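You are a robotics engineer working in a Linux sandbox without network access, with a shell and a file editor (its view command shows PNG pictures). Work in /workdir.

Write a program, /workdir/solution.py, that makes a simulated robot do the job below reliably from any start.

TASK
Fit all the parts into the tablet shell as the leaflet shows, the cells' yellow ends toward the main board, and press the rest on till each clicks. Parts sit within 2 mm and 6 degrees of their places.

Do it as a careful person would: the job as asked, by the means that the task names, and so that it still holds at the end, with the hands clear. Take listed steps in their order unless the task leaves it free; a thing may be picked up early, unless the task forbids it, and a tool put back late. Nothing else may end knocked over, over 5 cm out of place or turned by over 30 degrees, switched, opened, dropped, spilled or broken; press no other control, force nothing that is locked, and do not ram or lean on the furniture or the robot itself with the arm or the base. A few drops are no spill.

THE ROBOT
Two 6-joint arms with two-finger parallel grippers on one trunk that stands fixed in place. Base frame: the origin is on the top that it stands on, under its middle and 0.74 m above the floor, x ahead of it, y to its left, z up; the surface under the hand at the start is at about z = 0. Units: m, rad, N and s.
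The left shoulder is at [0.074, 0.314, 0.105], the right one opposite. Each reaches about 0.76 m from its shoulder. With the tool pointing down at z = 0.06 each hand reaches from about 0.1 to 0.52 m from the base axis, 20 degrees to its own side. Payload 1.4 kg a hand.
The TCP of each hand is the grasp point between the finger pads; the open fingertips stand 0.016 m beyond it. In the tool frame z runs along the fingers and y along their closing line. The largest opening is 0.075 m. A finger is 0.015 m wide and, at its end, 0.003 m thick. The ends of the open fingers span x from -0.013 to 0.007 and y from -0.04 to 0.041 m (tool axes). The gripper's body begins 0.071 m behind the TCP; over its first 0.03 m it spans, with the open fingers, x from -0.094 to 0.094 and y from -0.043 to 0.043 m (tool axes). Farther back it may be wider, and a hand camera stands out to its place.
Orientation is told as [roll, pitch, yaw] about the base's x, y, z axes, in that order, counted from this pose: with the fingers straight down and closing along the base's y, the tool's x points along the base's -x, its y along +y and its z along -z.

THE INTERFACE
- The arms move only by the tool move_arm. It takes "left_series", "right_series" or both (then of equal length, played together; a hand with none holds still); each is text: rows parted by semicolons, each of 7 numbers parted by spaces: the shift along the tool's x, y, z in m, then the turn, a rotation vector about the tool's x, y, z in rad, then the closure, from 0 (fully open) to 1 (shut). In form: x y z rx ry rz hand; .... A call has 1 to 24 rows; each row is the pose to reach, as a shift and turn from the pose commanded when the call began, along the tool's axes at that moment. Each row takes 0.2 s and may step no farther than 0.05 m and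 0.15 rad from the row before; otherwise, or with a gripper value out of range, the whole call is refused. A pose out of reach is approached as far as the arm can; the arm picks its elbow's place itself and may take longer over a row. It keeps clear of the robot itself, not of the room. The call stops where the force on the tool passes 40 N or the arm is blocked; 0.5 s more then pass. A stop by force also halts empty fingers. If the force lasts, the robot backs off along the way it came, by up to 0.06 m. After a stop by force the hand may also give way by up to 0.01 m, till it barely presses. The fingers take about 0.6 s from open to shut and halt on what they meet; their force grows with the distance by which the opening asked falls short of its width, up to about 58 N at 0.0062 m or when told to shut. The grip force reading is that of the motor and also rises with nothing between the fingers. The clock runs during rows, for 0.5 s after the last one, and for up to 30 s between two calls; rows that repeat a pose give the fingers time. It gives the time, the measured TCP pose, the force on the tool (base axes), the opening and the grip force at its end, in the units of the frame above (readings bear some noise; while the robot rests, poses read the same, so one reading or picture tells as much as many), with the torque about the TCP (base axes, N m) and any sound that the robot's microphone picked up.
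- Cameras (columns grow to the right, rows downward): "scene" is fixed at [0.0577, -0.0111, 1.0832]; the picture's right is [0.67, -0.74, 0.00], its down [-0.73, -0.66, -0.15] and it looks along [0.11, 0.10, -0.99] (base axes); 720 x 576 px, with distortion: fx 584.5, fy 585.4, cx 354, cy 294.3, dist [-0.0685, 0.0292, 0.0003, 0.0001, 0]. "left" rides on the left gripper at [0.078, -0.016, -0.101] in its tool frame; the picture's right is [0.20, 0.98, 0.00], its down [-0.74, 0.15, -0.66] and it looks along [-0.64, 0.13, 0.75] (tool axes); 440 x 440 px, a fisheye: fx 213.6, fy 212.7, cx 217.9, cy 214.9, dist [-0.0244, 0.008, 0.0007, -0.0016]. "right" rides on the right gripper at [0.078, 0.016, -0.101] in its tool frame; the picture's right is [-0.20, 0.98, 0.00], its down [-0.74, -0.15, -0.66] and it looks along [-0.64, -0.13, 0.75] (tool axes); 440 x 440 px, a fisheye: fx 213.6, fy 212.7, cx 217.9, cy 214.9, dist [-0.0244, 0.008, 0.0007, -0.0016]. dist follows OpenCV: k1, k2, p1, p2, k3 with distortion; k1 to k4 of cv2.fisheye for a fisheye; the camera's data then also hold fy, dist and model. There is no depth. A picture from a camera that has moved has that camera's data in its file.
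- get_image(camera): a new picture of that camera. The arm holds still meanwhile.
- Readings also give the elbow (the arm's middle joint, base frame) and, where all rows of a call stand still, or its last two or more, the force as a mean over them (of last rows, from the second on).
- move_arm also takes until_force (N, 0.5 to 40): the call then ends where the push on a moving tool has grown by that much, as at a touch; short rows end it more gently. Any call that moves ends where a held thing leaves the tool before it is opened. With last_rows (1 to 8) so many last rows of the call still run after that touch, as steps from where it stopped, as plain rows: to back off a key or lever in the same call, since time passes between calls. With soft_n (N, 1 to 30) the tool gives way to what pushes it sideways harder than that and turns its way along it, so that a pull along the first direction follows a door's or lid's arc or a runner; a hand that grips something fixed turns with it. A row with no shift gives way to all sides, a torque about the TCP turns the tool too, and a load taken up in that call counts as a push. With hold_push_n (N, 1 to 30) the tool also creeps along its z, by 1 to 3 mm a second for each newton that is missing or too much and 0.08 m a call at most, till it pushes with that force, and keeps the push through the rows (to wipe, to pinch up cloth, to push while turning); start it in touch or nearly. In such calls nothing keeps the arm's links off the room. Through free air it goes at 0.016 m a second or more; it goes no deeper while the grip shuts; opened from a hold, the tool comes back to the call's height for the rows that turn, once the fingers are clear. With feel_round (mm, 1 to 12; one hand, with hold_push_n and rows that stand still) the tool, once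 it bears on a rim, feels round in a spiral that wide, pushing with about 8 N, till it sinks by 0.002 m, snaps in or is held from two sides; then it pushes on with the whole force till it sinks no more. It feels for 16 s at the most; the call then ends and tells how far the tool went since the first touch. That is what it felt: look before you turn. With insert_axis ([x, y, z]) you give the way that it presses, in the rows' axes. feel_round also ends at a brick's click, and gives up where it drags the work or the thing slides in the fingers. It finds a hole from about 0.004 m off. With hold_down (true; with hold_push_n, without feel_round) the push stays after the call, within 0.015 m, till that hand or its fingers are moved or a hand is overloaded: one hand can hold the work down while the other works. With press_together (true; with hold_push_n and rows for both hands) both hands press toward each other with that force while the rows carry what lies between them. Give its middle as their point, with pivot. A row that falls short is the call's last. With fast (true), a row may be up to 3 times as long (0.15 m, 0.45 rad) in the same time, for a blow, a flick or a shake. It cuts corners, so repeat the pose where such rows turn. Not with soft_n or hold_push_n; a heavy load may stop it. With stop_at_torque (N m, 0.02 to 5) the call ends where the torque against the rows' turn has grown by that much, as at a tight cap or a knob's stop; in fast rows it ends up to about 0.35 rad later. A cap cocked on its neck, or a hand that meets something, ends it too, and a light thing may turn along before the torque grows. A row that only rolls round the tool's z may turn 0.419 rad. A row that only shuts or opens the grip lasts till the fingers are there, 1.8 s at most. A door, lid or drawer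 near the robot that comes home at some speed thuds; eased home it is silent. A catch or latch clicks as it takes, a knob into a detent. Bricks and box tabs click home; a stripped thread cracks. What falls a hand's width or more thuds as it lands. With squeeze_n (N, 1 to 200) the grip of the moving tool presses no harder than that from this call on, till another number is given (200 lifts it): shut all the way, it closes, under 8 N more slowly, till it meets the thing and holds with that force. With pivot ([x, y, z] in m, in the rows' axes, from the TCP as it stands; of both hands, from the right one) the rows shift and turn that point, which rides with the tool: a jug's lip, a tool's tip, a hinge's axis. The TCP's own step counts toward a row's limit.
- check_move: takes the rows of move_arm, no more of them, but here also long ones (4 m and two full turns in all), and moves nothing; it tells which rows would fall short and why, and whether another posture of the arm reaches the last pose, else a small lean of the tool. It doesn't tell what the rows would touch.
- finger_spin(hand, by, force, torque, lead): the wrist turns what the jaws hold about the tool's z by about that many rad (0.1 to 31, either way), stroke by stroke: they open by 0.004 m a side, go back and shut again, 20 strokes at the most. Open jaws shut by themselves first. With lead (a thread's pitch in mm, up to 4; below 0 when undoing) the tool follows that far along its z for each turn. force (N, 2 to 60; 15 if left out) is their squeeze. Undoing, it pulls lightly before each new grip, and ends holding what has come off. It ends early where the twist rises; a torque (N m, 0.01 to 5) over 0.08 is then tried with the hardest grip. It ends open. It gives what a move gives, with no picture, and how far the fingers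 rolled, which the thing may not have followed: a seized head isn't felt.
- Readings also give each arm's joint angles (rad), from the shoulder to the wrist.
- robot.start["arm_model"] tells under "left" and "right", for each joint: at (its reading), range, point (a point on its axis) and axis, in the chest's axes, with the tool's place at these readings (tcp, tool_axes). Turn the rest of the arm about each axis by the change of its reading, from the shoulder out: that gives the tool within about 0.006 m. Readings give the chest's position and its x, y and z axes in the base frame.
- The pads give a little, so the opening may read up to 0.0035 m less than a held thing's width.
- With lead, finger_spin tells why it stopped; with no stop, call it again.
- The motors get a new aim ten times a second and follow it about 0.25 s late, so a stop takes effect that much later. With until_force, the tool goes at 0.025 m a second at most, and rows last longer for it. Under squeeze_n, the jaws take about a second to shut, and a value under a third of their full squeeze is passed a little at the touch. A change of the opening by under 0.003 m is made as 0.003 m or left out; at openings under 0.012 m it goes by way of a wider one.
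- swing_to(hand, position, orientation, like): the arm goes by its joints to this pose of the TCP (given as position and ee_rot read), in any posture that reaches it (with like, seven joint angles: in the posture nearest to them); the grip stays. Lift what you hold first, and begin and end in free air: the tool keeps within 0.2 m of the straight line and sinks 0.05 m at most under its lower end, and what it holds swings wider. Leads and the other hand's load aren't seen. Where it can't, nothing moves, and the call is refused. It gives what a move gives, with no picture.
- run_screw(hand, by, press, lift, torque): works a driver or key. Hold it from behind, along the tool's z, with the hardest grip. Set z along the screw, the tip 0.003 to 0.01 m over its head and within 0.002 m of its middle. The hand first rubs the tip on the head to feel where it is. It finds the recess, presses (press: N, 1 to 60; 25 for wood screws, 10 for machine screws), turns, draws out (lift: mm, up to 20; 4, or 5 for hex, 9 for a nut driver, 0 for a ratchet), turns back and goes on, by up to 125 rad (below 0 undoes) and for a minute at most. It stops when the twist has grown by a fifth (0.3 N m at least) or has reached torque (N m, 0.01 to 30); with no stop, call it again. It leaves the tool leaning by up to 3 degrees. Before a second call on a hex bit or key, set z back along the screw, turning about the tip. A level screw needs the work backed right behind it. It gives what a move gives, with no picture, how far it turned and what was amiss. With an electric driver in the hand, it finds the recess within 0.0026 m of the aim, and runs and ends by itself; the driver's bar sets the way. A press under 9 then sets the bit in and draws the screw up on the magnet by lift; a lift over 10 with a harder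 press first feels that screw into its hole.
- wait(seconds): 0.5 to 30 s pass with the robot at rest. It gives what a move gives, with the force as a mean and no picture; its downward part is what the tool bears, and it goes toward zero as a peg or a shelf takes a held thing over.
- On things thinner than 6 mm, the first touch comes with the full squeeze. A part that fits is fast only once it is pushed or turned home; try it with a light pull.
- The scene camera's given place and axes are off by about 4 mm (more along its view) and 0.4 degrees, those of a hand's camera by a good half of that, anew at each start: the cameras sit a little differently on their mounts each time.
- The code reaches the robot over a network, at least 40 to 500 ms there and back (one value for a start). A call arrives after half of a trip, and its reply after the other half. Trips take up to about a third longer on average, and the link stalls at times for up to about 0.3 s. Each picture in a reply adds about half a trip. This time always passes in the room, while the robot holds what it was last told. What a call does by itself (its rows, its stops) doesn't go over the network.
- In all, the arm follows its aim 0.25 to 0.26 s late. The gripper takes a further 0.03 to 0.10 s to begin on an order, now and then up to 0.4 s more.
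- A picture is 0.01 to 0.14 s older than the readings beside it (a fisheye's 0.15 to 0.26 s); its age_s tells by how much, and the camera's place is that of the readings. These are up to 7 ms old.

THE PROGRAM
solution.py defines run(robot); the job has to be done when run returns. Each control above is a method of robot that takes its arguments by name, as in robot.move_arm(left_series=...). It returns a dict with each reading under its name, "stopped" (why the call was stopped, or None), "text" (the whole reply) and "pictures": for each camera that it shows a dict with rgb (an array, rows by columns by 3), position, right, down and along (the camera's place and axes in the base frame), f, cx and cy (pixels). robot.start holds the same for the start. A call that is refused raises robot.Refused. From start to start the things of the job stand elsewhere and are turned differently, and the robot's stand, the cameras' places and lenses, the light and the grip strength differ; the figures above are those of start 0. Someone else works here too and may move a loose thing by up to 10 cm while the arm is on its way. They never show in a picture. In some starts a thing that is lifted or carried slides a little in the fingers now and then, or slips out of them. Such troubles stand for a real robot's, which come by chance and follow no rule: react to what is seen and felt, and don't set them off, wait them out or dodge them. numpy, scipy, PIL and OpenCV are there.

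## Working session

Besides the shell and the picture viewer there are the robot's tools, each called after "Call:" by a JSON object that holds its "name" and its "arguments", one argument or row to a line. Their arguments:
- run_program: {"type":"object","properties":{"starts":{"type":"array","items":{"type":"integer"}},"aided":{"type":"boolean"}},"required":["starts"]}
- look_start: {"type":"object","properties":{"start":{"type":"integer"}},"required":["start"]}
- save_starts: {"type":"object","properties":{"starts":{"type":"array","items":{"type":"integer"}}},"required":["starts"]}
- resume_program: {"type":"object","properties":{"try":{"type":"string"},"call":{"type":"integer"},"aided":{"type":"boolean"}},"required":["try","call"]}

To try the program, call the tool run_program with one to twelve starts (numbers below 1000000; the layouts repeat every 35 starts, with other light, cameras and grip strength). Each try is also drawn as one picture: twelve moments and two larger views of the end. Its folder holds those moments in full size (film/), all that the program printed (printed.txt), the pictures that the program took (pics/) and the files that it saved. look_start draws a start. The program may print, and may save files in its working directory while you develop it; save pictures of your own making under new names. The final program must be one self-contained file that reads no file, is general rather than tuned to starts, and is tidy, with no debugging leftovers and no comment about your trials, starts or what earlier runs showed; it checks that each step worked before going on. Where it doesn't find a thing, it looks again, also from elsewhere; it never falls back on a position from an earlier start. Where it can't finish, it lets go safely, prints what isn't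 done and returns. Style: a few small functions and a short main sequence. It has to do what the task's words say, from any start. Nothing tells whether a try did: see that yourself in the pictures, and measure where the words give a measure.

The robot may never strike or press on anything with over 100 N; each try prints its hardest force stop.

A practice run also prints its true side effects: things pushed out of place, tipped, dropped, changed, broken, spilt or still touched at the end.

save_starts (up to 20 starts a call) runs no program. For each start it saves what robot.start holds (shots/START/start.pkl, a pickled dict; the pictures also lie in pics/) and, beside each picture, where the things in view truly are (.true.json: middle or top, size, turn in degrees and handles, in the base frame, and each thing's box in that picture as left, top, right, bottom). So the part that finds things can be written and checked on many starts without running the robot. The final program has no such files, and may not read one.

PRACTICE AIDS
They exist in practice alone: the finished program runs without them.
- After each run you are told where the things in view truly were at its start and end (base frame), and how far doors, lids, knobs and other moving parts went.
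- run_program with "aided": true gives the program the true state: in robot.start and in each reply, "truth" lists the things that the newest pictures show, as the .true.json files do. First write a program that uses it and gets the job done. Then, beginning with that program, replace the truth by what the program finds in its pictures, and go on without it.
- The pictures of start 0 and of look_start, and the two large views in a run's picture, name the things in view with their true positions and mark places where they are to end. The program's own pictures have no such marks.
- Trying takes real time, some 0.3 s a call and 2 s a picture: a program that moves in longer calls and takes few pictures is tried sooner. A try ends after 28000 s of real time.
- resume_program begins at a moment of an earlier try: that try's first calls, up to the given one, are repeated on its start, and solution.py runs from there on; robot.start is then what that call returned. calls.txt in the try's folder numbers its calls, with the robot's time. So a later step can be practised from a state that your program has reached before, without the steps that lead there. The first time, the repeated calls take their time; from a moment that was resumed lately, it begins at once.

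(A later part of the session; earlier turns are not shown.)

Call:
{"name": "run_program", "arguments": {
  "starts": [416,417,418,419,420,421,422,423,424,425]
}}

```text
start 416: the program ran to its end; ended at 1318 s after 910 calls; force stops 0; side effects: none; picture: runs/061_start416/film.png
truly, at the start (base frame, m): battery cell middle [0.152, 0.151, 0.002], turned 46.0 degrees; battery cell middle [0.206, -0.052, 0.006], turned -159.0 degrees; main board middle [0.302, -0.382, 0.013], turned -93.0 degrees; short ribbon middle [0.256, -0.405, 0.013], turned -64.0 degrees; short ribbon middle [0.275, -0.445, 0.013], turned -65.0 degrees; speaker box middle [0.337, 0.252, 0.015], turned -87.0 degrees; speaker box middle [0.339, 0.208, 0.015], turned -87.0 degrees; speaker box middle [0.342, 0.164, 0.015], turned -87.0 degrees; speaker box middle [0.344, 0.12, 0.015], turned -87.0 degrees; large camera middle [0.271, 0.182, 0.015], turned -87.0 degrees; small camera middle [0.273, 0.132, 0.015], turned -87.0 degrees; vibration motor middle [0.268, 0.232, 0.014], turned -87.0 degrees; charging board middle [0.228, -0.346, 0.014], turned 116.0 degrees; long ribbon middle [0.399, -0.39, 0.013], turned -64.0 degrees; long shield can middle [0.312, -0.364, 0.014], turned -64.0 degrees; short shield can middle [0.286, -0.31, 0.013], turned -64.0 degrees
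truly, at the end (base frame, m): battery cell middle [0.301, -0.1, 0.02], turned -90.0 degrees; battery cell middle [0.301, -0.02, 0.02], turned -90.0 degrees; main board middle [0.363, -0.06, 0.021], turned -90.0 degrees; short ribbon middle [0.34, -0.1, 0.024], turned -90.0 degrees; short ribbon middle [0.34, -0.02, 0.024], turned -89.0 degrees; speaker box middle [0.363, -0.159, 0.021], turned -90.0 degrees; speaker box middle [0.363, 0.039, 0.021], turned -90.0 degrees; speaker box middle [0.267, -0.159, 0.021], turned -90.0 degrees; speaker box middle [0.267, 0.039, 0.021], turned -90.0 degrees; large camera middle [0.365, 0.01, 0.021], turned -89.0 degrees; small camera middle [0.365, -0.13, 0.02], turned -90.0 degrees; vibration motor middle [0.315, 0.039, 0.02], turned -90.0 degrees; charging board middle [0.248, -0.06, 0.02], turned -90.0 degrees; long ribbon middle [0.302, -0.06, 0.024], turned -90.0 degrees; copper heat spreader middle [0.369, -0.057, 0.024], turned -90.0 degrees

start 417: the program ran to its end; ended at 762 s after 666 calls; force stops 0; side effects: none; picture: runs/061_start417/film.png
truly, at the start (base frame, m): battery cell middle [0.473, -0.105, 0.002], turned 154.0 degrees; battery cell middle [0.126, -0.026, 0.005], turned 161.0 degrees; main board middle [0.047, -0.603, 0.002], turned -97.0 degrees; short ribbon middle [0.269, -0.676, 0.013], turned -93.0 degrees; short ribbon middle [0.267, -0.72, 0.013], turned -93.0 degrees; speaker box middle [0.246, -0.056, 0.015], turned -100.0 degrees; speaker box middle [0.238, -0.099, 0.015], turned -100.0 degrees; speaker box middle [0.231, -0.143, 0.015], turned -100.0 degrees; speaker box middle [0.224, -0.186, 0.015], turned -100.0 degrees; large camera middle [0.166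, -0.109, 0.015], turned -100.0 degrees; small camera middle [0.157, -0.158, 0.015], turned -100.0 degrees; charging board middle [0.273, -0.61, 0.014], turned 87.0 degrees; long ribbon middle [0.402, -0.731, 0.013], turned -93.0 degrees; long shield can middle [0.338, -0.667, 0.013], turned -93.0 degrees; short shield can middle [0.341, -0.607, 0.013], turned -93.0 degrees; copper heat spreader middle [0.389, -0.639, 0.013], turned -93.0 degrees
truly, at the end (base frame, m): battery cell middle [0.301, -0.45, 0.02], turned -90.0 degrees; battery cell middle [0.301, -0.37, 0.02], turned -90.0 degrees; main board middle [0.363, -0.41, 0.021], turned -90.0 degrees; short ribbon middle [0.34, -0.45, 0.024], turned -91.0 degrees; short ribbon middle [0.341, -0.37, 0.024], turned -95.0 degrees; speaker box middle [0.363, -0.509, 0.021], turned -90.0 degrees; speaker box middle [0.267, -0.509, 0.021], turned -89.0 degrees; speaker box middle [0.363, -0.311, 0.021], turned -90.0 degrees; speaker box middle [0.267, -0.311, 0.021], turned -90.0 degrees; large camera middle [0.365, -0.34, 0.021], turned -90.0 degrees; charging board middle [0.248, -0.41, 0.02], turned -90.0 degrees; long ribbon middle [0.302, -0.41, 0.024], turned -90.0 degrees; copper heat spreader middle [0.369, -0.407, 0.024], turned -90.0 degrees

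start 418: the program ran to its end; ended at 959 s after 767 calls; force stops 0; side effects: none; picture: runs/061_start418/film.png
truly, at the start (base frame, m): battery cell middle [0.492, 0.298, 0.005], turned 152.0 degrees; battery cell middle [0.245, 0.445, 0.006], turned 67.0 degrees; main board middle [0.166, -0.383, 0.002], turned 52.0 degrees; short ribbon middle [0.241, -0.278, 0.013], turned -92.0 degrees; short ribbon middle [0.239, -0.322, 0.013], turned -92.0 degrees; speaker box middle [0.327, 0.31, 0.015], turned -88.0 degrees; speaker box middle [0.329, 0.266, 0.015], turned -88.0 degrees; speaker box middle [0.33, 0.222, 0.015], turned -88.0 degrees; speaker box middle [0.332, 0.178, 0.015], turned -88.0 degrees; large camera middle [0.26, 0.241, 0.015], turned -88.0 degrees; small camera middle [0.261, 0.191, 0.015], turned -88.0 degrees; vibration motor middle [0.258, 0.291, 0.014], turned -88.0 degrees; charging board middle [0.244, -0.212, 0.014], turned 88.0 degrees; long ribbon middle [0.374, -0.332, 0.013], turned -92.0 degrees; long shield can middle [0.309, -0.268, 0.013], turned -92.0 degrees; short shield can middle [0.312, -0.208, 0.013], turned -92.0 degrees
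truly, at the end (base frame, m): battery cell middle [0.301, 0.03, 0.02], turned -90.0 degrees; battery cell middle [0.301, -0.05, 0.02], turned -90.0 degrees; main board middle [0.363, -0.01, 0.021], turned -90.0 degrees; short ribbon middle [0.34, 0.03, 0.024], turned -91.0 degrees; short ribbon middle [0.341, -0.05, 0.024], turned -89.0 degrees; speaker box middle [0.363, -0.109, 0.021], turned -90.0 degrees; speaker box middle [0.267, -0.109, 0.021], turned -90.0 degrees; speaker box middle [0.363, 0.089, 0.021], turned -90.0 degrees; speaker box middle [0.267, 0.089, 0.021], turned -90.0 degrees; large camera middle [0.365, 0.06, 0.021], turned -91.0 degrees; small camera middle [0.365, -0.08, 0.02], turned -90.0 degrees; vibration motor middle [0.315, 0.089, 0.02], turned -88.0 degrees; charging board middle [0.248, -0.01, 0.02], turned -90.0 degrees; long ribbon middle [0.302, -0.01, 0.024], turned -90.0 degrees; long shield can middle [0.369, 0.014, 0.023], turned -90.0 degrees; short shield can middle [0.369, -0.032, 0.023], turned -90.0 degrees

start 419: the program ran to its end; ended at 1011 s after 860 calls; force stops 0; side effects: none; picture: runs/061_start419/film.png
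truly, at the start (base frame, m): battery cell middle [0.161, 0.47, 0.002], turned 97.0 degrees; battery cell middle [0.393, 0.375, 0.014], turned -106.0 degrees; main board middle [0.411, -0.326, 0.002], turned -25.0 degrees; short ribbon middle [0.255, -0.183, 0.013], turned -84.0 degrees; short ribbon middle [0.26, -0.227, 0.013], turned -84.0 degrees; speaker box middle [0.319, 0.402, 0.015], turned -88.0 degrees; speaker box middle [0.321, 0.358, 0.015], turned -88.0 degrees; speaker box middle [0.323, 0.314, 0.015], turned -88.0 degrees; speaker box middle [0.325, 0.27, 0.015], turned -88.0 degrees; large camera middle [0.252, 0.333, 0.015], turned -88.0 degrees; small camera middle [0.254, 0.283, 0.015], turned -88.0 degrees; vibration motor middle [0.25, 0.383, 0.014], turned -88.0 degrees; charging board middle [0.248, -0.117, 0.014], turned 96.0 degrees; long ribbon middle [0.395, -0.216, 0.013], turned -84.0 degrees; long shield can middle [0.322, -0.163, 0.013], turned -84.0 degrees; short shield can middle [0.315, -0.103, 0.013], turned -84.0 degrees
truly, at the end (base frame, m): battery cell middle [0.301, 0.05, 0.02], turned -90.0 degrees; battery cell middle [0.301, 0.13, 0.02], turned -90.0 degrees; main board middle [0.363, 0.09, 0.021], turned -90.0 degrees; short ribbon middle [0.34, 0.13, 0.024], turned -87.0 degrees; short ribbon middle [0.341, 0.05, 0.024], turned -93.0 degrees; speaker box middle [0.363, -0.009, 0.021], turned -90.0 degrees; speaker box middle [0.267, -0.009, 0.021], turned -89.0 degrees; speaker box middle [0.363, 0.189, 0.021], turned -90.0 degrees; speaker box middle [0.267, 0.189, 0.021], turned -90.0 degrees; large camera middle [0.365, 0.16, 0.021], turned -89.0 degrees; small camera middle [0.365, 0.02, 0.02], turned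 -92.0 degrees; vibration motor middle [0.315, 0.189, 0.02], turned -89.0 degrees; charging board middle [0.248, 0.09, 0.02], turned -90.0 degrees; long ribbon middle [0.302, 0.09, 0.024], turned -90.0 degrees; copper heat spreader middle [0.369, 0.093, 0.024], turned -90.0 degrees

start 420: the program ran to its end; ended at 906 s after 762 calls; force stops 0; side effects: none; picture: runs/061_start420/film.png
truly, at the start (base frame, m): battery cell middle [0.433, 0.047, 0.002], turned 119.0 degrees; battery cell middle [0.334, 0.469, 0.009], turned -56.0 degrees; main board middle [0.17, -0.243, 0.006], turned 61.0 degrees; short ribbon middle [0.231, -0.194, 0.013], turned -108.0 degrees; short ribbon middle [0.217, -0.236, 0.013], turned -108.0 degrees; speaker box middle [0.255, 0.44, 0.015], turned -96.0 degrees; speaker box middle [0.251, 0.396, 0.015], turned -96.0 degrees; speaker box middle [0.246, 0.352, 0.015], turned -96.0 degrees; speaker box middle [0.242, 0.308, 0.015], turned -96.0 degrees; large camera middle [0.179, 0.381, 0.015], turned -96.0 degrees; small camera middle [0.174, 0.331, 0.015], turned -96.0 degrees; vibration motor middle [0.184, 0.431, 0.014], turned -96.0 degrees; charging board middle [0.251, -0.131, 0.014], turned 72.0 degrees; long ribbon middle [0.345, -0.281, 0.013], turned -108.0 degrees; long shield can middle [0.3, -0.203, 0.013], turned -108.0 degrees; short shield can middle [0.318, -0.146, 0.013], turned -108.0 degrees
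truly, at the end (base frame, m): battery cell middle [0.301, 0.05, 0.02], turned -90.0 degrees; battery cell middle [0.301, 0.13, 0.02], turned -90.0 degrees; main board middle [0.363, 0.09, 0.021], turned -90.0 degrees; short ribbon middle [0.34, 0.05, 0.024], turned -91.0 degrees; short ribbon middle [0.341, 0.13, 0.024], turned -90.0 degrees; speaker box middle [0.363, -0.009, 0.021], turned -90.0 degrees; speaker box middle [0.267, -0.009, 0.021], turned -91.0 degrees; speaker box middle [0.363, 0.189, 0.021], turned -90.0 degrees; speaker box middle [0.267, 0.189, 0.021], turned -90.0 degrees; large camera middle [0.365, 0.16, 0.021], turned -91.0 degrees; small camera middle [0.365, 0.02, 0.02], turned -88.0 degrees; vibration motor middle [0.315, 0.189, 0.02], turned -89.0 degrees; charging board middle [0.248, 0.09, 0.02], turned -90.0 degrees; long ribbon middle [0.302, 0.09, 0.024], turned -90.0 degrees; long shield can middle [0.369, 0.114, 0.023], turned -90.0 degrees; short shield can middle [0.369, 0.068, 0.023], turned -90.0 degrees

start 421: the program ran to its end; ended at 1049 s after 912 calls; force stops 1, the hardest at 40 N; side effects: none; picture: runs/061_start421/film.png
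truly, at the start (base frame, m): battery cell middle [0.285, 0.42, 0.006], turned -137.0 degrees; battery cell middle [0.139, -0.042, 0.002], turned 135.0 degrees; main board middle [0.17, -0.222, 0.002], turned -104.0 degrees; short ribbon middle [0.262, -0.29, 0.013], turned -88.0 degrees; short ribbon middle [0.264, -0.334, 0.013], turned -88.0 degrees; speaker box middle [0.32, 0.311, 0.015], turned -90.0 degrees; speaker box middle [0.32, 0.267, 0.015], turned -90.0 degrees; speaker box middle [0.32, 0.223, 0.015], turned -90.0 degrees; speaker box middle [0.32, 0.179, 0.015], turned -90.0 degrees; large camera middle [0.25, 0.245, 0.015], turned -90.0 degrees; small camera middle [0.25, 0.195, 0.015], turned -90.0 degrees; vibration motor middle [0.25, 0.295, 0.014], turned -90.0 degrees; charging board middle [0.259, -0.224, 0.014], turned 92.0 degrees; long ribbon middle [0.399, -0.332, 0.013], turned -88.0 degrees; long shield can middle [0.329, -0.274, 0.013], turned -88.0 degrees; short shield can middle [0.327, -0.214, 0.013], turned -88.0 degrees
truly, at the end (base frame, m): battery cell middle [0.301, 0.03, 0.02], turned -90.0 degrees; battery cell middle [0.301, -0.05, 0.02], turned -90.0 degrees; main board middle [0.363, -0.01, 0.021], turned -91.0 degrees; short ribbon middle [0.341, 0.03, 0.024], turned -90.0 degrees; short ribbon middle [0.34, -0.05, 0.024], turned -92.0 degrees; speaker box middle [0.267, 0.089, 0.021], turned -90.0 degrees; speaker box middle [0.363, 0.089, 0.021], turned -90.0 degrees; speaker box middle [0.267, -0.109, 0.021], turned -90.0 degrees; speaker box middle [0.363, -0.109, 0.021], turned -90.0 degrees; large camera middle [0.365, 0.06, 0.021], turned -91.0 degrees; small camera middle [0.365, -0.08, 0.02], turned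 -90.0 degrees; vibration motor middle [0.315, 0.089, 0.02], turned -90.0 degrees; charging board middle [0.248, -0.01, 0.02], turned -90.0 degrees; long ribbon middle [0.302, -0.009, 0.024], turned -91.0 degrees; long shield can middle [0.37, 0.014, 0.023], turned -89.0 degrees; short shield can middle [0.369, -0.032, 0.023], turned -90.0 degrees

start 422: the program ran to its end; ended at 1180 s after 854 calls; force stops 0; side effects: none; picture: runs/061_start422/film.png
truly, at the start (base frame, m): battery cell middle [0.534, 0.239, 0.002], turned -27.0 degrees; battery cell middle [0.167, -0.095, 0.002], turned 63.0 degrees; main board middle [0.166, -0.223, 0.002], turned -139.0 degrees; short ribbon middle [0.221, -0.433, 0.013], turned -87.0 degrees; short ribbon middle [0.223, -0.477, 0.013], turned -87.0 degrees; speaker box middle [0.256, 0.247, 0.015], turned -101.0 degrees; speaker box middle [0.248, 0.204, 0.015], turned -101.0 degrees; speaker box middle [0.239, 0.161, 0.015], turned -101.0 degrees; speaker box middle [0.231, 0.118, 0.015], turned -101.0 degrees; vibration motor middle [0.184, 0.245, 0.014], turned -101.0 degrees; charging board middle [0.218, -0.367, 0.014], turned 93.0 degrees; long ribbon middle [0.358, -0.475, 0.013], turned -87.0 degrees; long shield can middle [0.288, -0.417, 0.013], turned -87.0 degrees; short shield can middle [0.285, -0.357, 0.013], turned -87.0 degrees; copper heat spreader middle [0.337, -0.385, 0.013], turned -87.0 degrees; blue plug middle [0.417, 0.334, 0.004], turned -90.0 degrees
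truly, at the end (base frame, m): battery cell middle [0.301, -0.07, 0.02], turned -90.0 degrees; battery cell middle [0.301, -0.15, 0.02], turned -90.0 degrees; main board middle [0.363, -0.11, 0.021], turned -90.0 degrees; short ribbon middle [0.34, -0.07, 0.024], turned -91.0 degrees; short ribbon middle [0.341, -0.15, 0.024], turned -91.0 degrees; speaker box middle [0.363, -0.209, 0.021], turned -89.0 degrees; speaker box middle [0.267, -0.209, 0.021], turned -89.0 degrees; speaker box middle [0.363, -0.011, 0.021], turned -90.0 degrees; speaker box middle [0.267, -0.011, 0.021], turned -90.0 degrees; large camera middle [0.365, -0.04, 0.021], turned -90.0 degrees; small camera middle [0.365, -0.18, 0.02], turned -89.0 degrees; charging board middle [0.248, -0.11, 0.02], turned -90.0 degrees; long ribbon middle [0.302, -0.11, 0.024], turned -90.0 degrees; copper heat spreader middle [0.369, -0.107, 0.024], turned -90.0 degrees

start 423: the program ran to its end; ended at 3104 s after 2738 calls; force stops 0; side effects: none; picture: runs/061_start423/film.png
truly, at the start (base frame, m): battery cell middle [0.507, 0.432, 0.002], turned 119.0 degrees; battery cell middle [0.098, 0.112, 0.002], turned 153.0 degrees; main board middle [0.431, 0.08, 0.005], turned -51.0 degrees; short ribbon middle [0.212, -0.185, 0.013], turned -94.0 degrees; short ribbon middle [0.209, -0.229, 0.013], turned -94.0 degrees; speaker box middle [0.282, 0.421, 0.015], turned -95.0 degrees; speaker box middle [0.278, 0.377, 0.015], turned -95.0 degrees; speaker box middle [0.275, 0.333, 0.015], turned -95.0 degrees; speaker box middle [0.271, 0.289, 0.015], turned -95.0 degrees; large camera middle [0.207, 0.361, 0.015], turned -95.0 degrees; small camera middle [0.203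, 0.311, 0.015], turned -95.0 degrees; vibration motor middle [0.211, 0.411, 0.014], turned -95.0 degrees; charging board middle [0.216, -0.12, 0.014], turned 86.0 degrees; long ribbon middle [0.343, -0.242, 0.013], turned -94.0 degrees; long shield can middle [0.28, -0.177, 0.013], turned -94.0 degrees; short shield can middle [0.284, -0.117, 0.013], turned -94.0 degrees
truly, at the end (base frame, m): battery cell middle [0.301, 0.13, 0.02], turned -90.0 degrees; battery cell middle [0.301, 0.05, 0.02], turned -90.0 degrees; main board middle [0.363, 0.09, 0.021], turned -90.0 degrees; short ribbon middle [0.212, -0.185, 0.013], turned -94.0 degrees; short ribbon middle [0.209, -0.229, 0.013], turned -94.0 degrees; speaker box middle [0.267, 0.189, 0.021], turned -90.0 degrees; speaker box middle [0.267, -0.009, 0.021], turned -90.0 degrees; speaker box middle [0.363, 0.189, 0.021], turned -90.0 degrees; speaker box middle [0.363, -0.009, 0.021], turned 90.0 degrees; large camera middle [0.365, 0.16, 0.021], turned -90.0 degrees; small camera middle [0.365, 0.02, 0.02], turned -91.0 degrees; vibration motor middle [0.315, 0.189, 0.02], turned -90.0 degrees; charging board middle [0.248, 0.09, 0.02], turned -90.0 degrees; long ribbon middle [0.343, -0.242, 0.013], turned -94.0 degrees; long shield can middle [0.28, -0.177, 0.013], turned -94.0 degrees; short shield can middle [0.284, -0.117, 0.013], turned -94.0 degrees
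Stopped, as the speaker does not stay in its seat. Not fitted: speaker, spreader, long can, short can, short ribbon, short ribbon, long ribbon

start 424: the program ran to its end; ended at 977 s after 783 calls; force stops 0; side effects: none; picture: runs/061_start424/film.png
truly, at the start (base frame, m): battery cell middle [0.423, 0.354, 0.01], turned -35.0 degrees; battery cell middle [0.065, 0.138, 0.002], turned -68.0 degrees; main board middle [0.15, -0.373, 0.002], turned -76.0 degrees; short ribbon middle [0.224, -0.283, 0.013], turned -97.0 degrees; short ribbon middle [0.219, -0.327, 0.013], turned -97.0 degrees; speaker box middle [0.327, 0.317, 0.015], turned -84.0 degrees; speaker box middle [0.331, 0.273, 0.015], turned -84.0 degrees; speaker box middle [0.335, 0.229, 0.015], turned -84.0 degrees; speaker box middle [0.34, 0.185, 0.015], turned -84.0 degrees; large camera middle [0.263, 0.244, 0.015], turned -84.0 degrees; small camera middle [0.268, 0.194, 0.015], turned -84.0 degrees; vibration motor middle [0.258, 0.294, 0.014], turned -84.0 degrees; charging board middle [0.232, -0.218, 0.014], turned 83.0 degrees; long ribbon middle [0.352, -0.348, 0.013], turned -97.0 degrees; long shield can middle [0.293, -0.279, 0.013], turned -97.0 degrees; short shield can middle [0.301, -0.219, 0.013], turned -97.0 degrees
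truly, at the end (base frame, m): battery cell middle [0.301, 0.03, 0.02], turned -90.0 degrees; battery cell middle [0.301, -0.05, 0.02], turned -90.0 degrees; main board middle [0.363, -0.01, 0.021], turned -90.0 degrees; short ribbon middle [0.34, 0.03, 0.024], turned -90.0 degrees; short ribbon middle [0.34, -0.05, 0.024], turned -91.0 degrees; speaker box middle [0.267, -0.109, 0.021], turned -90.0 degrees; speaker box middle [0.363, 0.089, 0.021], turned -90.0 degrees; speaker box middle [0.363, -0.109, 0.021], turned -90.0 degrees; speaker box middle [0.267, 0.089, 0.021], turned -90.0 degrees; large camera middle [0.365, 0.06, 0.021], turned -89.0 degrees; small camera middle [0.365, -0.08, 0.02], turned -90.0 degrees; vibration motor middle [0.315, 0.089, 0.02], turned -89.0 degrees; charging board middle [0.248, -0.01, 0.02], turned -90.0 degrees; long ribbon middle [0.302, -0.01, 0.024], turned -90.0 degrees; long shield can middle [0.369, 0.014, 0.023], turned -90.0 degrees; short shield can middle [0.369, -0.032, 0.023], turned -90.0 degrees

start 425: the program ran to its end; ended at 1874 s after 1665 calls; force stops 0; side effects: none; picture: runs/061_start425/film.png
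truly, at the start (base frame, m): battery cell middle [0.384, -0.037, 0.005], turned -31.0 degrees; battery cell middle [0.483, -0.129, 0.002], turned -32.0 degrees; main board middle [0.136, -0.611, 0.002], turned 101.0 degrees; short ribbon middle [0.275, -0.703, 0.013], turned -88.0 degrees; short ribbon middle [0.276, -0.747, 0.013], turned -88.0 degrees; speaker box middle [0.26, -0.044, 0.015], turned -107.0 degrees; speaker box middle [0.246, -0.086, 0.015], turned -107.0 degrees; speaker box middle [0.233, -0.128, 0.015], turned -107.0 degrees; speaker box middle [0.22, -0.17, 0.015], turned -107.0 degrees; large camera middle [0.173, -0.086, 0.015], turned -107.0 degrees; small camera middle [0.158, -0.134, 0.015], turned -107.0 degrees; vibration motor middle [0.188, -0.038, 0.014], turned -107.0 degrees; charging board middle [0.273, -0.637, 0.014], turned 92.0 degrees; long ribbon middle [0.411, -0.746, 0.013], turned -88.0 degrees; long shield can middle [0.342, -0.687, 0.013], turned -88.0 degrees; short shield can middle [0.34, -0.627, 0.013], turned -88.0 degrees
truly, at the end (base frame, m): battery cell middle [0.301, -0.37, 0.02], turned -90.0 degrees; battery cell middle [0.301, -0.45, 0.02], turned -90.0 degrees; main board middle [0.363, -0.41, 0.021], turned -90.0 degrees; short ribbon middle [0.273, -0.679, 0.006], turned 134.0 degrees; short ribbon middle [0.274, -0.732, 0.006], turned -89.0 degrees; speaker box middle [0.363, -0.509, 0.021], turned -91.0 degrees; speaker box middle [0.267, -0.509, 0.021], turned -90.0 degrees; speaker box middle [0.363, -0.311, 0.021], turned -90.0 degrees; speaker box middle [0.267, -0.311, 0.021], turned -91.0 degrees; large camera middle [0.365, -0.34, 0.021], turned -90.0 degrees; small camera middle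 [0.365, -0.48, 0.02], turned -90.0 degrees; vibration motor middle [0.315, -0.311, 0.02], turned -90.0 degrees; charging board middle [0.248, -0.41, 0.02], turned -90.0 degrees; long ribbon middle [0.3, -0.41, 0.024], turned 90.0 degrees; long shield can middle [0.369, -0.386, 0.023], turned -90.0 degrees; short shield can middle [0.369, -0.432, 0.023], turned -90.0 degrees
Stopped, as the long ribbon does not stay in its seat. Not fitted: spreader, short ribbon, short ribbon, long ribbon
```

```bash
cd /workdir && ls && ls runs | tail -15 && ls runs/061_start423 | head && cat runs/061_start423/printed.txt && cat runs/061_start425/printed.txt && cmp solution.py bak/final_v2.py && wc -l solution.py src/*
```

```text
__pycache__
bak
build.py
dev
ed.py
exp
lg.py
ls.py
pics
runs
shots
solution.py
src
st.py
start0
tab.py
v
059_start415
060_start409
060_start410
060_start412
060_start414
061_start416
061_start417
061_start418
061_start419
061_start420
061_start421
061_start422
061_start423
061_start424
061_start425
calls.txt
film
film.png
pics
printed.txt
solution.py
Stopped, as the speaker does not stay in its seat. Not fitted: speaker, spreader, long can, short can, short ribbon, short ribbon, long ribbon
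Stopped, as the long ribbon does not stay in its seat. Not fitted: spreader, short ribbon, short ribbon, long ribbon
  1779 solution.py
   103 src/p1_geometry.py
   141 src/p2_shapes.py
    77 src/p3_belief.py
   288 src/p4_vision.py
    58 src/p4b_search.py
   281 src/p5_arm.py
   313 src/p6_bench.py
   187 src/p7_plan.py
   362 src/p8_job.py
  3589 total
```

```bash
cd /workdir && cat src/p8_job.py
```

```text
# ---------------------------------------------------------------- the job

AWKWARD = 12
NUDGED = [3, 3, 1.5, 60, 60, 100]


def slid(part):
    """How far a held part may have moved between the fingers."""
    x, y = abs(part.local[1, :2])
    return [.5 + 1.5 * y, .5 + 1.5 * x, 2, 60 + 40 * x, 60 + 40 * y, 30]


def close_in(bench, arm, part, goal, tolerance, tries):
    """Move and look till the tool, or the part that it holds, is where the goal wants it; false if it won't get there."""
    held = part.parent is arm.tool
    for attempt in range(tries + 4):
        if not arm.go(goal()):
            return False
        part.loosen([.03, .03, .1, 3, 3, 3] if held else [.15, .15, .1, 3, 3, 3])
        seen = bench.look(arm, part, slid(part), blind=part.name in SHINY) if held else bench.look(arm, part, steady=True)
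        point = part.local if held else np.eye(4)
        miss = twist(inv(goal() @ point) @ arm.tool.pose() @ point) / MM
        note('   miss', miss, '%.2f' % seen)  # dev
        if 0 <= seen < part.faint / 4 and not held:
            return False
        if seen >= 0 and (abs(miss) < np.array(tolerance) * (1 + attempt / 10 + (attempt >= tries) / 2)).all():
            return True
    return False


def approach(bench, part):
    """Bring a hand over a part and choose a way to take it as it is seen from there; None if it is not there."""
    for _ in range(4):
        way, before = plan(bench, part), part.pose()
        if not way.arm:
            break
        way.arm.opening = min(OPEN, way.width + .02)
        way.arm.travel(raised(before @ way.grip, .045))
        part.loosen([1, 1, .2, 10, 10, 25])
        seen = bench.look(way.arm, part, [8, 8, 2, 80, 80, 150])
        if seen < 0:
            part.failed.append(way.mark)
        elif seen < part.faint / (3 if part.parent in bench.trays and not part.failed else 1):
            part.failed += [way.mark] * bool(part.decoys)
            return None
        elif norm(twist(inv(before) @ part.pose()) / [.006, .006, .002, .06, .06, .1]) < 1.5:
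            break
    return way


def cornerwise(part, way):
    """True if the fingers have halted on a camera's corners. Its turn hardly shows in a picture, so it is taken from that."""
    turned = 'camera' in part.name and abs(way.arm.width + .0015 - np.sqrt(2) * way.width) < .00058 and way.arm.force > 3
    part.nudge(np.eye(6)[5] * turned * np.pi / 4)
    if turned: note('   cornerwise', way.arm.width, way.arm.force)  # dev
    return turned


def clasp(bench, part, way):
    """Close the fingers; tells where the part sits between them, seen while it still lies at its known height."""
    arm, closing = way.arm, way.grip[:3, 1]
    if way.shallow:
        arm.go(part.pose() @ way.grip)
        arm.push(min(5 + 5 * len(part.failed), 4 / max(.18, abs(way.grip[2, 0]))))
    arm.grip(0)
    off = twist(inv(part.pose()) @ arm.tool.pose() @ inv(way.grip))
    note('   closed', arm.width, off * 1e3, 'plan z %.1f' % (way.grip[2, 3] * 1e3), arm.force)  # dev
    if cornerwise(part, way) or abs(arm.width - way.width) > .003:
        arm.grip(min(OPEN, way.width + 2 * GAP))
        return None
    part.nudge(np.r_[closing * (closing @ off[:3]), 0, 0, off[5]])
    along, across = abs(closing[1::-1]).round(), abs(closing[:2]).round()
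    part.loosen([*.25 + 4 * across, .05, 8, 8, 80])
    bench.world.tie(part, arm.tool, part.seen_from(arm.tool), [*.1 + 99 * along, 99, 999, 999, 999 if part.name == 'motor' else 6])
    bench.look(arm, part)
    note('   clasp', twist(way.grip @ part.seen_from(arm.tool)) * 1e3)  # dev
    return part.seen_from(arm.tool)


def descend(bench, part, way, pose, gap=GAP, tolerance=(2, 1.5, 1.3)):
    """Bring the open fingers down to where they are to shut, given the pose to take the part at."""
    arm, above = way.arm, lambda height: lambda: raised(pose() @ way.grip, height)
    arm.grip(min(OPEN, way.width + 2 * gap + .001))
    return (close_in(bench, arm, part, above(.011), [1.3, 1.3, 3, 40, 40, 40], 4)
            and close_in(bench, arm, part, above(.003 * way.shallow), np.r_[tolerance, 60, 60, 40] + np.eye(6)[2] * way.shallow, 4))


def tucked(bench, part):
    """The shift that draws a part out from under the shell's edge; zero if it is free."""
    x, y, z = apply(part.seen_from(bench.shell), part.underside(1, 21)).T
    depth = np.where((abs(x) < .125) & (z < .014), .085 - abs(y), 0).max()
    return bench.shell.pose()[:3, 1] * np.sign(y.mean()) * (depth + .004) * (depth > 0)


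def straddles(part, way):
    """True if the open fingers stand on both sides of a part, nearly as low as they are to."""
    return (abs(twist(inv(part.pose() @ way.grip) @ way.arm.tool.pose())[:3]) < GAP).all()


def pick(bench, part, way):
    """Take a part and lift it; false unless it is in the fingers."""
    if not (descend(bench, part, way, part.pose) or part.failed and straddles(part, way)):
        return False
    arm, held, aside = way.arm, clasp(bench, part, way), tucked(bench, part)
    if held is not None and aside.any():
        note('   tucked', aside * 1e3)  # dev
        arm.shift(aside + (0, 0, .005), (.2, .5, .8, 1, 1))
    if way.shallow or aside.any():
        arm.ease()
    else:
        arm.rise(.035, 4)
    if held is not None and holds(way):
        part.put(arm.tool, held, [.15, .15, .5, 25, 25, 10])
    return part.parent is arm.tool


def place(bench, part, way):
    """Carry the held part to just over its target; false if it doesn't get there."""
    arm, target = way.arm, lambda: bench.shell.pose() @ way.target
    above = lambda height: lambda: raised(target() @ inv(part.local), height)
    if not arm.travel(above(.03)()) or not holds(way):
        return False
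    seen = bench.look(arm, part, slid(part))
    height = release_height(bench, part, target(), inv(part.local), way.width)
    note('   in hand', twist(way.grip @ part.local) * 1e3, 'release', height, '%.2f' % seen)  # dev
    slack = 3 if not way.target[2, 3] else .35 if part.name == 'cell' else .5
    return (close_in(bench, arm, part, above(height + .005), [2, 2, 3, 60, 60, 60], 2) and
            close_in(bench, arm, part, above(height), [slack, slack, max(1.2, slack), 40, 40, slack / part.radius], 10))


def holds(way):
    return way.arm.width > way.width - .003


def lower(bench, part, way):
    """Bring a held part straight down till it is just clear of what lies below."""
    arm, others = way.arm, bench.known(part)
    footprint, height = bench.ground(part, part.pose(), 1)
    room = min(*apply(part.pose(), footprint)[:, 2] - height, finger_room(arm.tool.pose(), way.width, .002, others))
    arm.go(raised(arm.tool.pose(), min(0, .004 - room)), 4)


def release(bench, part, way):
    """Open as wide as there is room, come clear and see where the part lies; false if it is not seen."""
    arm, tool = way.arm, way.arm.tool.pose()
    note('   drop', holds(way) and offset(bench, part, way.target))  # dev
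    gaps = [gap for gap in (.006, .004, .003) if finger_room(tool, way.width, gap, bench.known(part)) > 0
            and finger_room(tool, way.width + 2 * gap, 0, [part]) > -MM]
    if holds(way) and norm(offset(bench, part, way.target)[:2]) < 5:
        pose = part.seen_from(bench.shell)
        part.put(bench.shell, flat(*pose[:2, 3], way.target[2, 3] + MM, heading(pose)), [1, 1, 1, 25, 25, 25])
    else:
        bench.settle(part)
    arm.grip(min(OPEN, way.width + 2 * max(gaps, default=.002)))
    arm.rise(.022)
    return bench.look(arm, part, NUDGED) > part.faint / 2


def touch(bench, part, spot, ahead=(0, 0, 0), wanted=lambda: True):
    """Set shut fingertips on a spot of a part if that is still wanted after a look; gives their arm if they got there."""
    point = lambda: apply(part.pose(), [*spot[:2], .01])
    arm, turn = pressing(bench, point() - [0, 0, .007], ahead)
    if arm is None:
        return None

    def above(height=.0035):
        pose = flat(*point()) @ turn
        return raised(pose, height - finger_room(pose, 0, 0, bench.known()))

    arm.opening = 0
    arm.travel(above(.025))
    if not any(arm.grip(0) and arm.width < .004 for _ in range(5)):
        arm.grip(arm.width + .008)
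    part.loosen([.5, .5, .2, 5, 5, 15])
    bench.look(arm, part, NUDGED if part.seat is None else None)
    note('   laid', offset(bench, part, min(free_seats(bench, part), key=lambda seat: norm(offset(bench, part, seat)[:2]))))  # dev
    if part.found and not arm.opening and wanted() and close_in(bench, arm, part, above, [1.2, 1.2, 1.7, 90, 90, 90], 5):
        arm.go(above(0))
        return arm


def shove(bench, part):
    """Push a part to where it is easier to take, as over the edge of a tray; false if that can't be done."""
    push = better_place(bench, part)
    arm = push and touch(bench, part, *push)
    if arm:
        shift, start = push[1], arm.tool.pose()
        note('   drag', push[0] * 1e3, shift * 1e3)  # dev
        arm.push(4)
        arm.push(4, shift + .003 * unit(shift), 24)
        moved = (arm.tool.pose() - start)[:2, 3] - .003 * unit(shift)[:2]
        arm.ease()
        part.put(None, flat(*moved) @ part.pose(), [4, 4, 2, 50, 50, 100])
    return bool(arm)


def carry(bench, part):
    """Take a part to its seat or a place to regrip it; false if it is then not seen."""
    way = approach(bench, part)
    if not way:
        part.decoys.append(part.place())
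        return False
    part.last = part.pose()
    if way.cost > AWKWARD and shove(bench, part):
        return True
    if not way.arm:
        part.decoys.append(part.place())
        return False
    if not pick(bench, part, way):
        part.failed.append(way.mark)
        if not way.arm.go(raised(part.pose() @ way.grip, .03)):
            way.arm.ease()
        part.loosen([2, 2, .5, 30, 30, 60])
        return True
    if not any(place(bench, part, way) for _ in range(3) if holds(way)) and holds(way):
        lower(bench, part, way)
    part.last = part.pose()
    return release(bench, part, way)


def offset(bench, part, seat):
    return twist(inv(bench.shell.pose() @ seat) @ part.pose()) / MM


def seat_near(bench, part, within=6):
    """The seat that a part lies squarely in, within so many mm, if any."""
    for seat in free_seats(bench, part) if part.found else []:
        off = offset(bench, part, seat)
        if norm(off[:2]) < within and (abs(off[5]) < 80 or part.name == 'motor'):
            return seat


def astray(bench, part, seat):
    """How far a part's shift and its turn each take it from a seat, in mm."""
    off = offset(bench, part, seat)
    return norm(off[:2]), .6 * abs(off[5]) * part.radius * (part.name != 'motor')


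def centre(bench, part, seat):
    """Square a part that lies beside its seat by narrowing the fingers till one is at the seat's edge; false if they can't."""
    off, home = offset(bench, part, seat)[:3] * (MM, MM, 0), lambda: raised(bench.shell.pose() @ seat, MM / 2)
    gap, (shifted, turned) = .0025 + max(.0016, abs(off).max()), astray(bench, part, seat)
    poses, widths, shallow, marks, costs = grips(bench, part, home(), gap, False)
    across = poses[:, :3, 1] @ off
    useful = ((abs(across) > .55 * norm(off)) | (turned > shifted)) & (costs < 9) & (widths / 2 + abs(across) < OPEN / 2 - .0015)
    arm, k = choose(bench, home() @ poses, np.where(useful, costs - 2000 * abs(across), np.inf))
    if arm is None:
        return False
    side = np.sign(across[k]) * (shifted > turned)
    way = Way(0, arm, poses[k] @ flat(y=-side * MM / 2), widths[k], shallow[k], marks[k], seat)
    note('   centre', off * 1e3, arm.side, way.mark, way.shallow)  # dev
    arm.opening = opening = min(OPEN, way.width + 2 * gap + .001)
    arm.travel(raised(home() @ way.grip, .025))
    if bench.look(arm, part, NUDGED) and descend(bench, part, way, home, gap, (1.5, .5, .7)):
        if way.shallow:
            arm.go(home() @ way.grip)
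            arm.push(3)
        aside = twist(inv(home() @ poses[k]) @ arm.tool.pose())[1]
        spare = .0015 * (part.name == 'small camera')  # so light a part can spring out of a pinch
        arm.grip(way.width + max(spare, -2 * side * aside), 6)
        note('   squeezed', arm.width * 1e3, aside * 1e3, twist(inv(home() @ poses[k]) @ arm.tool.pose()) * 1e3)  # dev
        part.nudge(np.r_[-poses[k, :3, 1] * across[k], 0, 0, -offset(bench, part, seat)[5] * MM / 2])
        cornerwise(part, way)
        arm.grip(opening)
    arm.ease()
    part.loosen([1, 1, .7, 30, 30, 20])
    bench.look(arm, part, NUDGED)
    note('   centred', offset(bench, part, seat))  # dev
    return True


def press(bench, part):
    """Press the middle of a part that lies in its seat, ever harder, till it clicks."""
    arm, heard = touch(bench, part, (0, 0), wanted=lambda: seat_near(bench, part, 1.8) is not None), len(bench.sounds)
    if arm is None:
        return
    for force in (13, 22, 30, 30):
        if 'snap' in bench.sounds[heard:] or not arm.push(force):
            break
        note('   press', (0, 0), force, arm.force, bench.sounds[heard:])  # dev
    arm.ease()
    if 'snap' not in bench.sounds[heard:]:
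        part.loosen([.7, .7, .7, 20, 20, 20])
        bench.look(arm, part, NUDGED)


def fitted(bench, part, heard):
    """True if a part is in a seat: a cell lying flat in it, anything else having clicked since so many sounds."""
    seat = seat_near(bench, part)
    if seat is not None and part.name == 'cell':
        return (abs(offset(bench, part, seat)) < [.9, .9, 1.2, 20, 20, 25]).all()
    return seat is not None and bench.sounds[heard:][-1:] == ['snap']


def fasten(bench, part, heard):
    """If a part lies at a seat, get it home; true if it is then fitted."""
    note('   lies', offset(bench, part, min(free_seats(bench, part), key=lambda seat: norm(offset(bench, part, seat)[:2]))))  # dev
    presses, allowed = 0, 1.1
    for attempt in range(8):
        seat = seat_near(bench, part)
        if seat is None or fitted(bench, part, heard):
            break
        miss = max(astray(bench, part, seat))
        if (part.name == 'cell' or miss > allowed) and attempt < 7 and centre(bench, part, seat):
            presses, allowed = 0, 1.6
        elif miss < 1.6 and part.name != 'cell' and presses < 3:
            press(bench, part)
            presses, allowed = presses + 1, 0 if presses else .7
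        else:
            break
    if not fitted(bench, part, heard):
        return False
    part.seat = seat_near(bench, part)
    part.put(bench.shell, part.seat, [.3, .3, .2, 3, 3, 8])
    bench.look(next(arm for arm in bench.arms if not arm.parked), part)
    note('   DONE', part.name, offset(bench, part, part.seat))  # dev
    return True


def fit_in(bench, part):
    """Get one part into a seat, however often it has to be found and taken again."""
    part.last, heard = part.pose(), len(bench.sounds)
    for attempt in range(15):
        note('PART', part.name, attempt)  # dev
        if not (part.found and carry(bench, part)):
            part.found = False
            part.put(None, part.last, NUDGED)
            bench.seek([part], part.place(), NEARBY)
        if fasten(bench, part, heard):
            return
    raise Unfinished(f'the {part.name} does not stay in its seat')


def secure(bench, last):
    """Press again, nearest first, as long as a part that has clicked is heard to have come loose."""
    latched = [part for part in bench.parts if part.seat is not None and part.name != 'cell']
    loose = lambda: bench.sounds.count('snap') - bench.sounds.count('pop') < len(latched)
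    for part in sorted(latched, key=lambda part: norm(part.place() - last.place())):
        if loose():
            note('SECURE', part.name)  # dev
            press(bench, part)
    if loose():
        raise Unfinished('a part has come loose')


def assemble(bench):
    for part in sorted(bench.parts, key=lambda part: (list(SEATS).index(part.name), -part.place()[2])):
        fit_in(bench, part)
        secure(bench, part)


def run(robot):
    bench = Bench(robot)
    try:
        bench.survey()
        assemble(bench)
    except Unfinished as trouble:
        print(f'Stopped, as {trouble}. Not fitted:', ', '.join(part.name for part in bench.parts if part.seat is None))
    for arm in bench.arms:
        arm.park(True)
```

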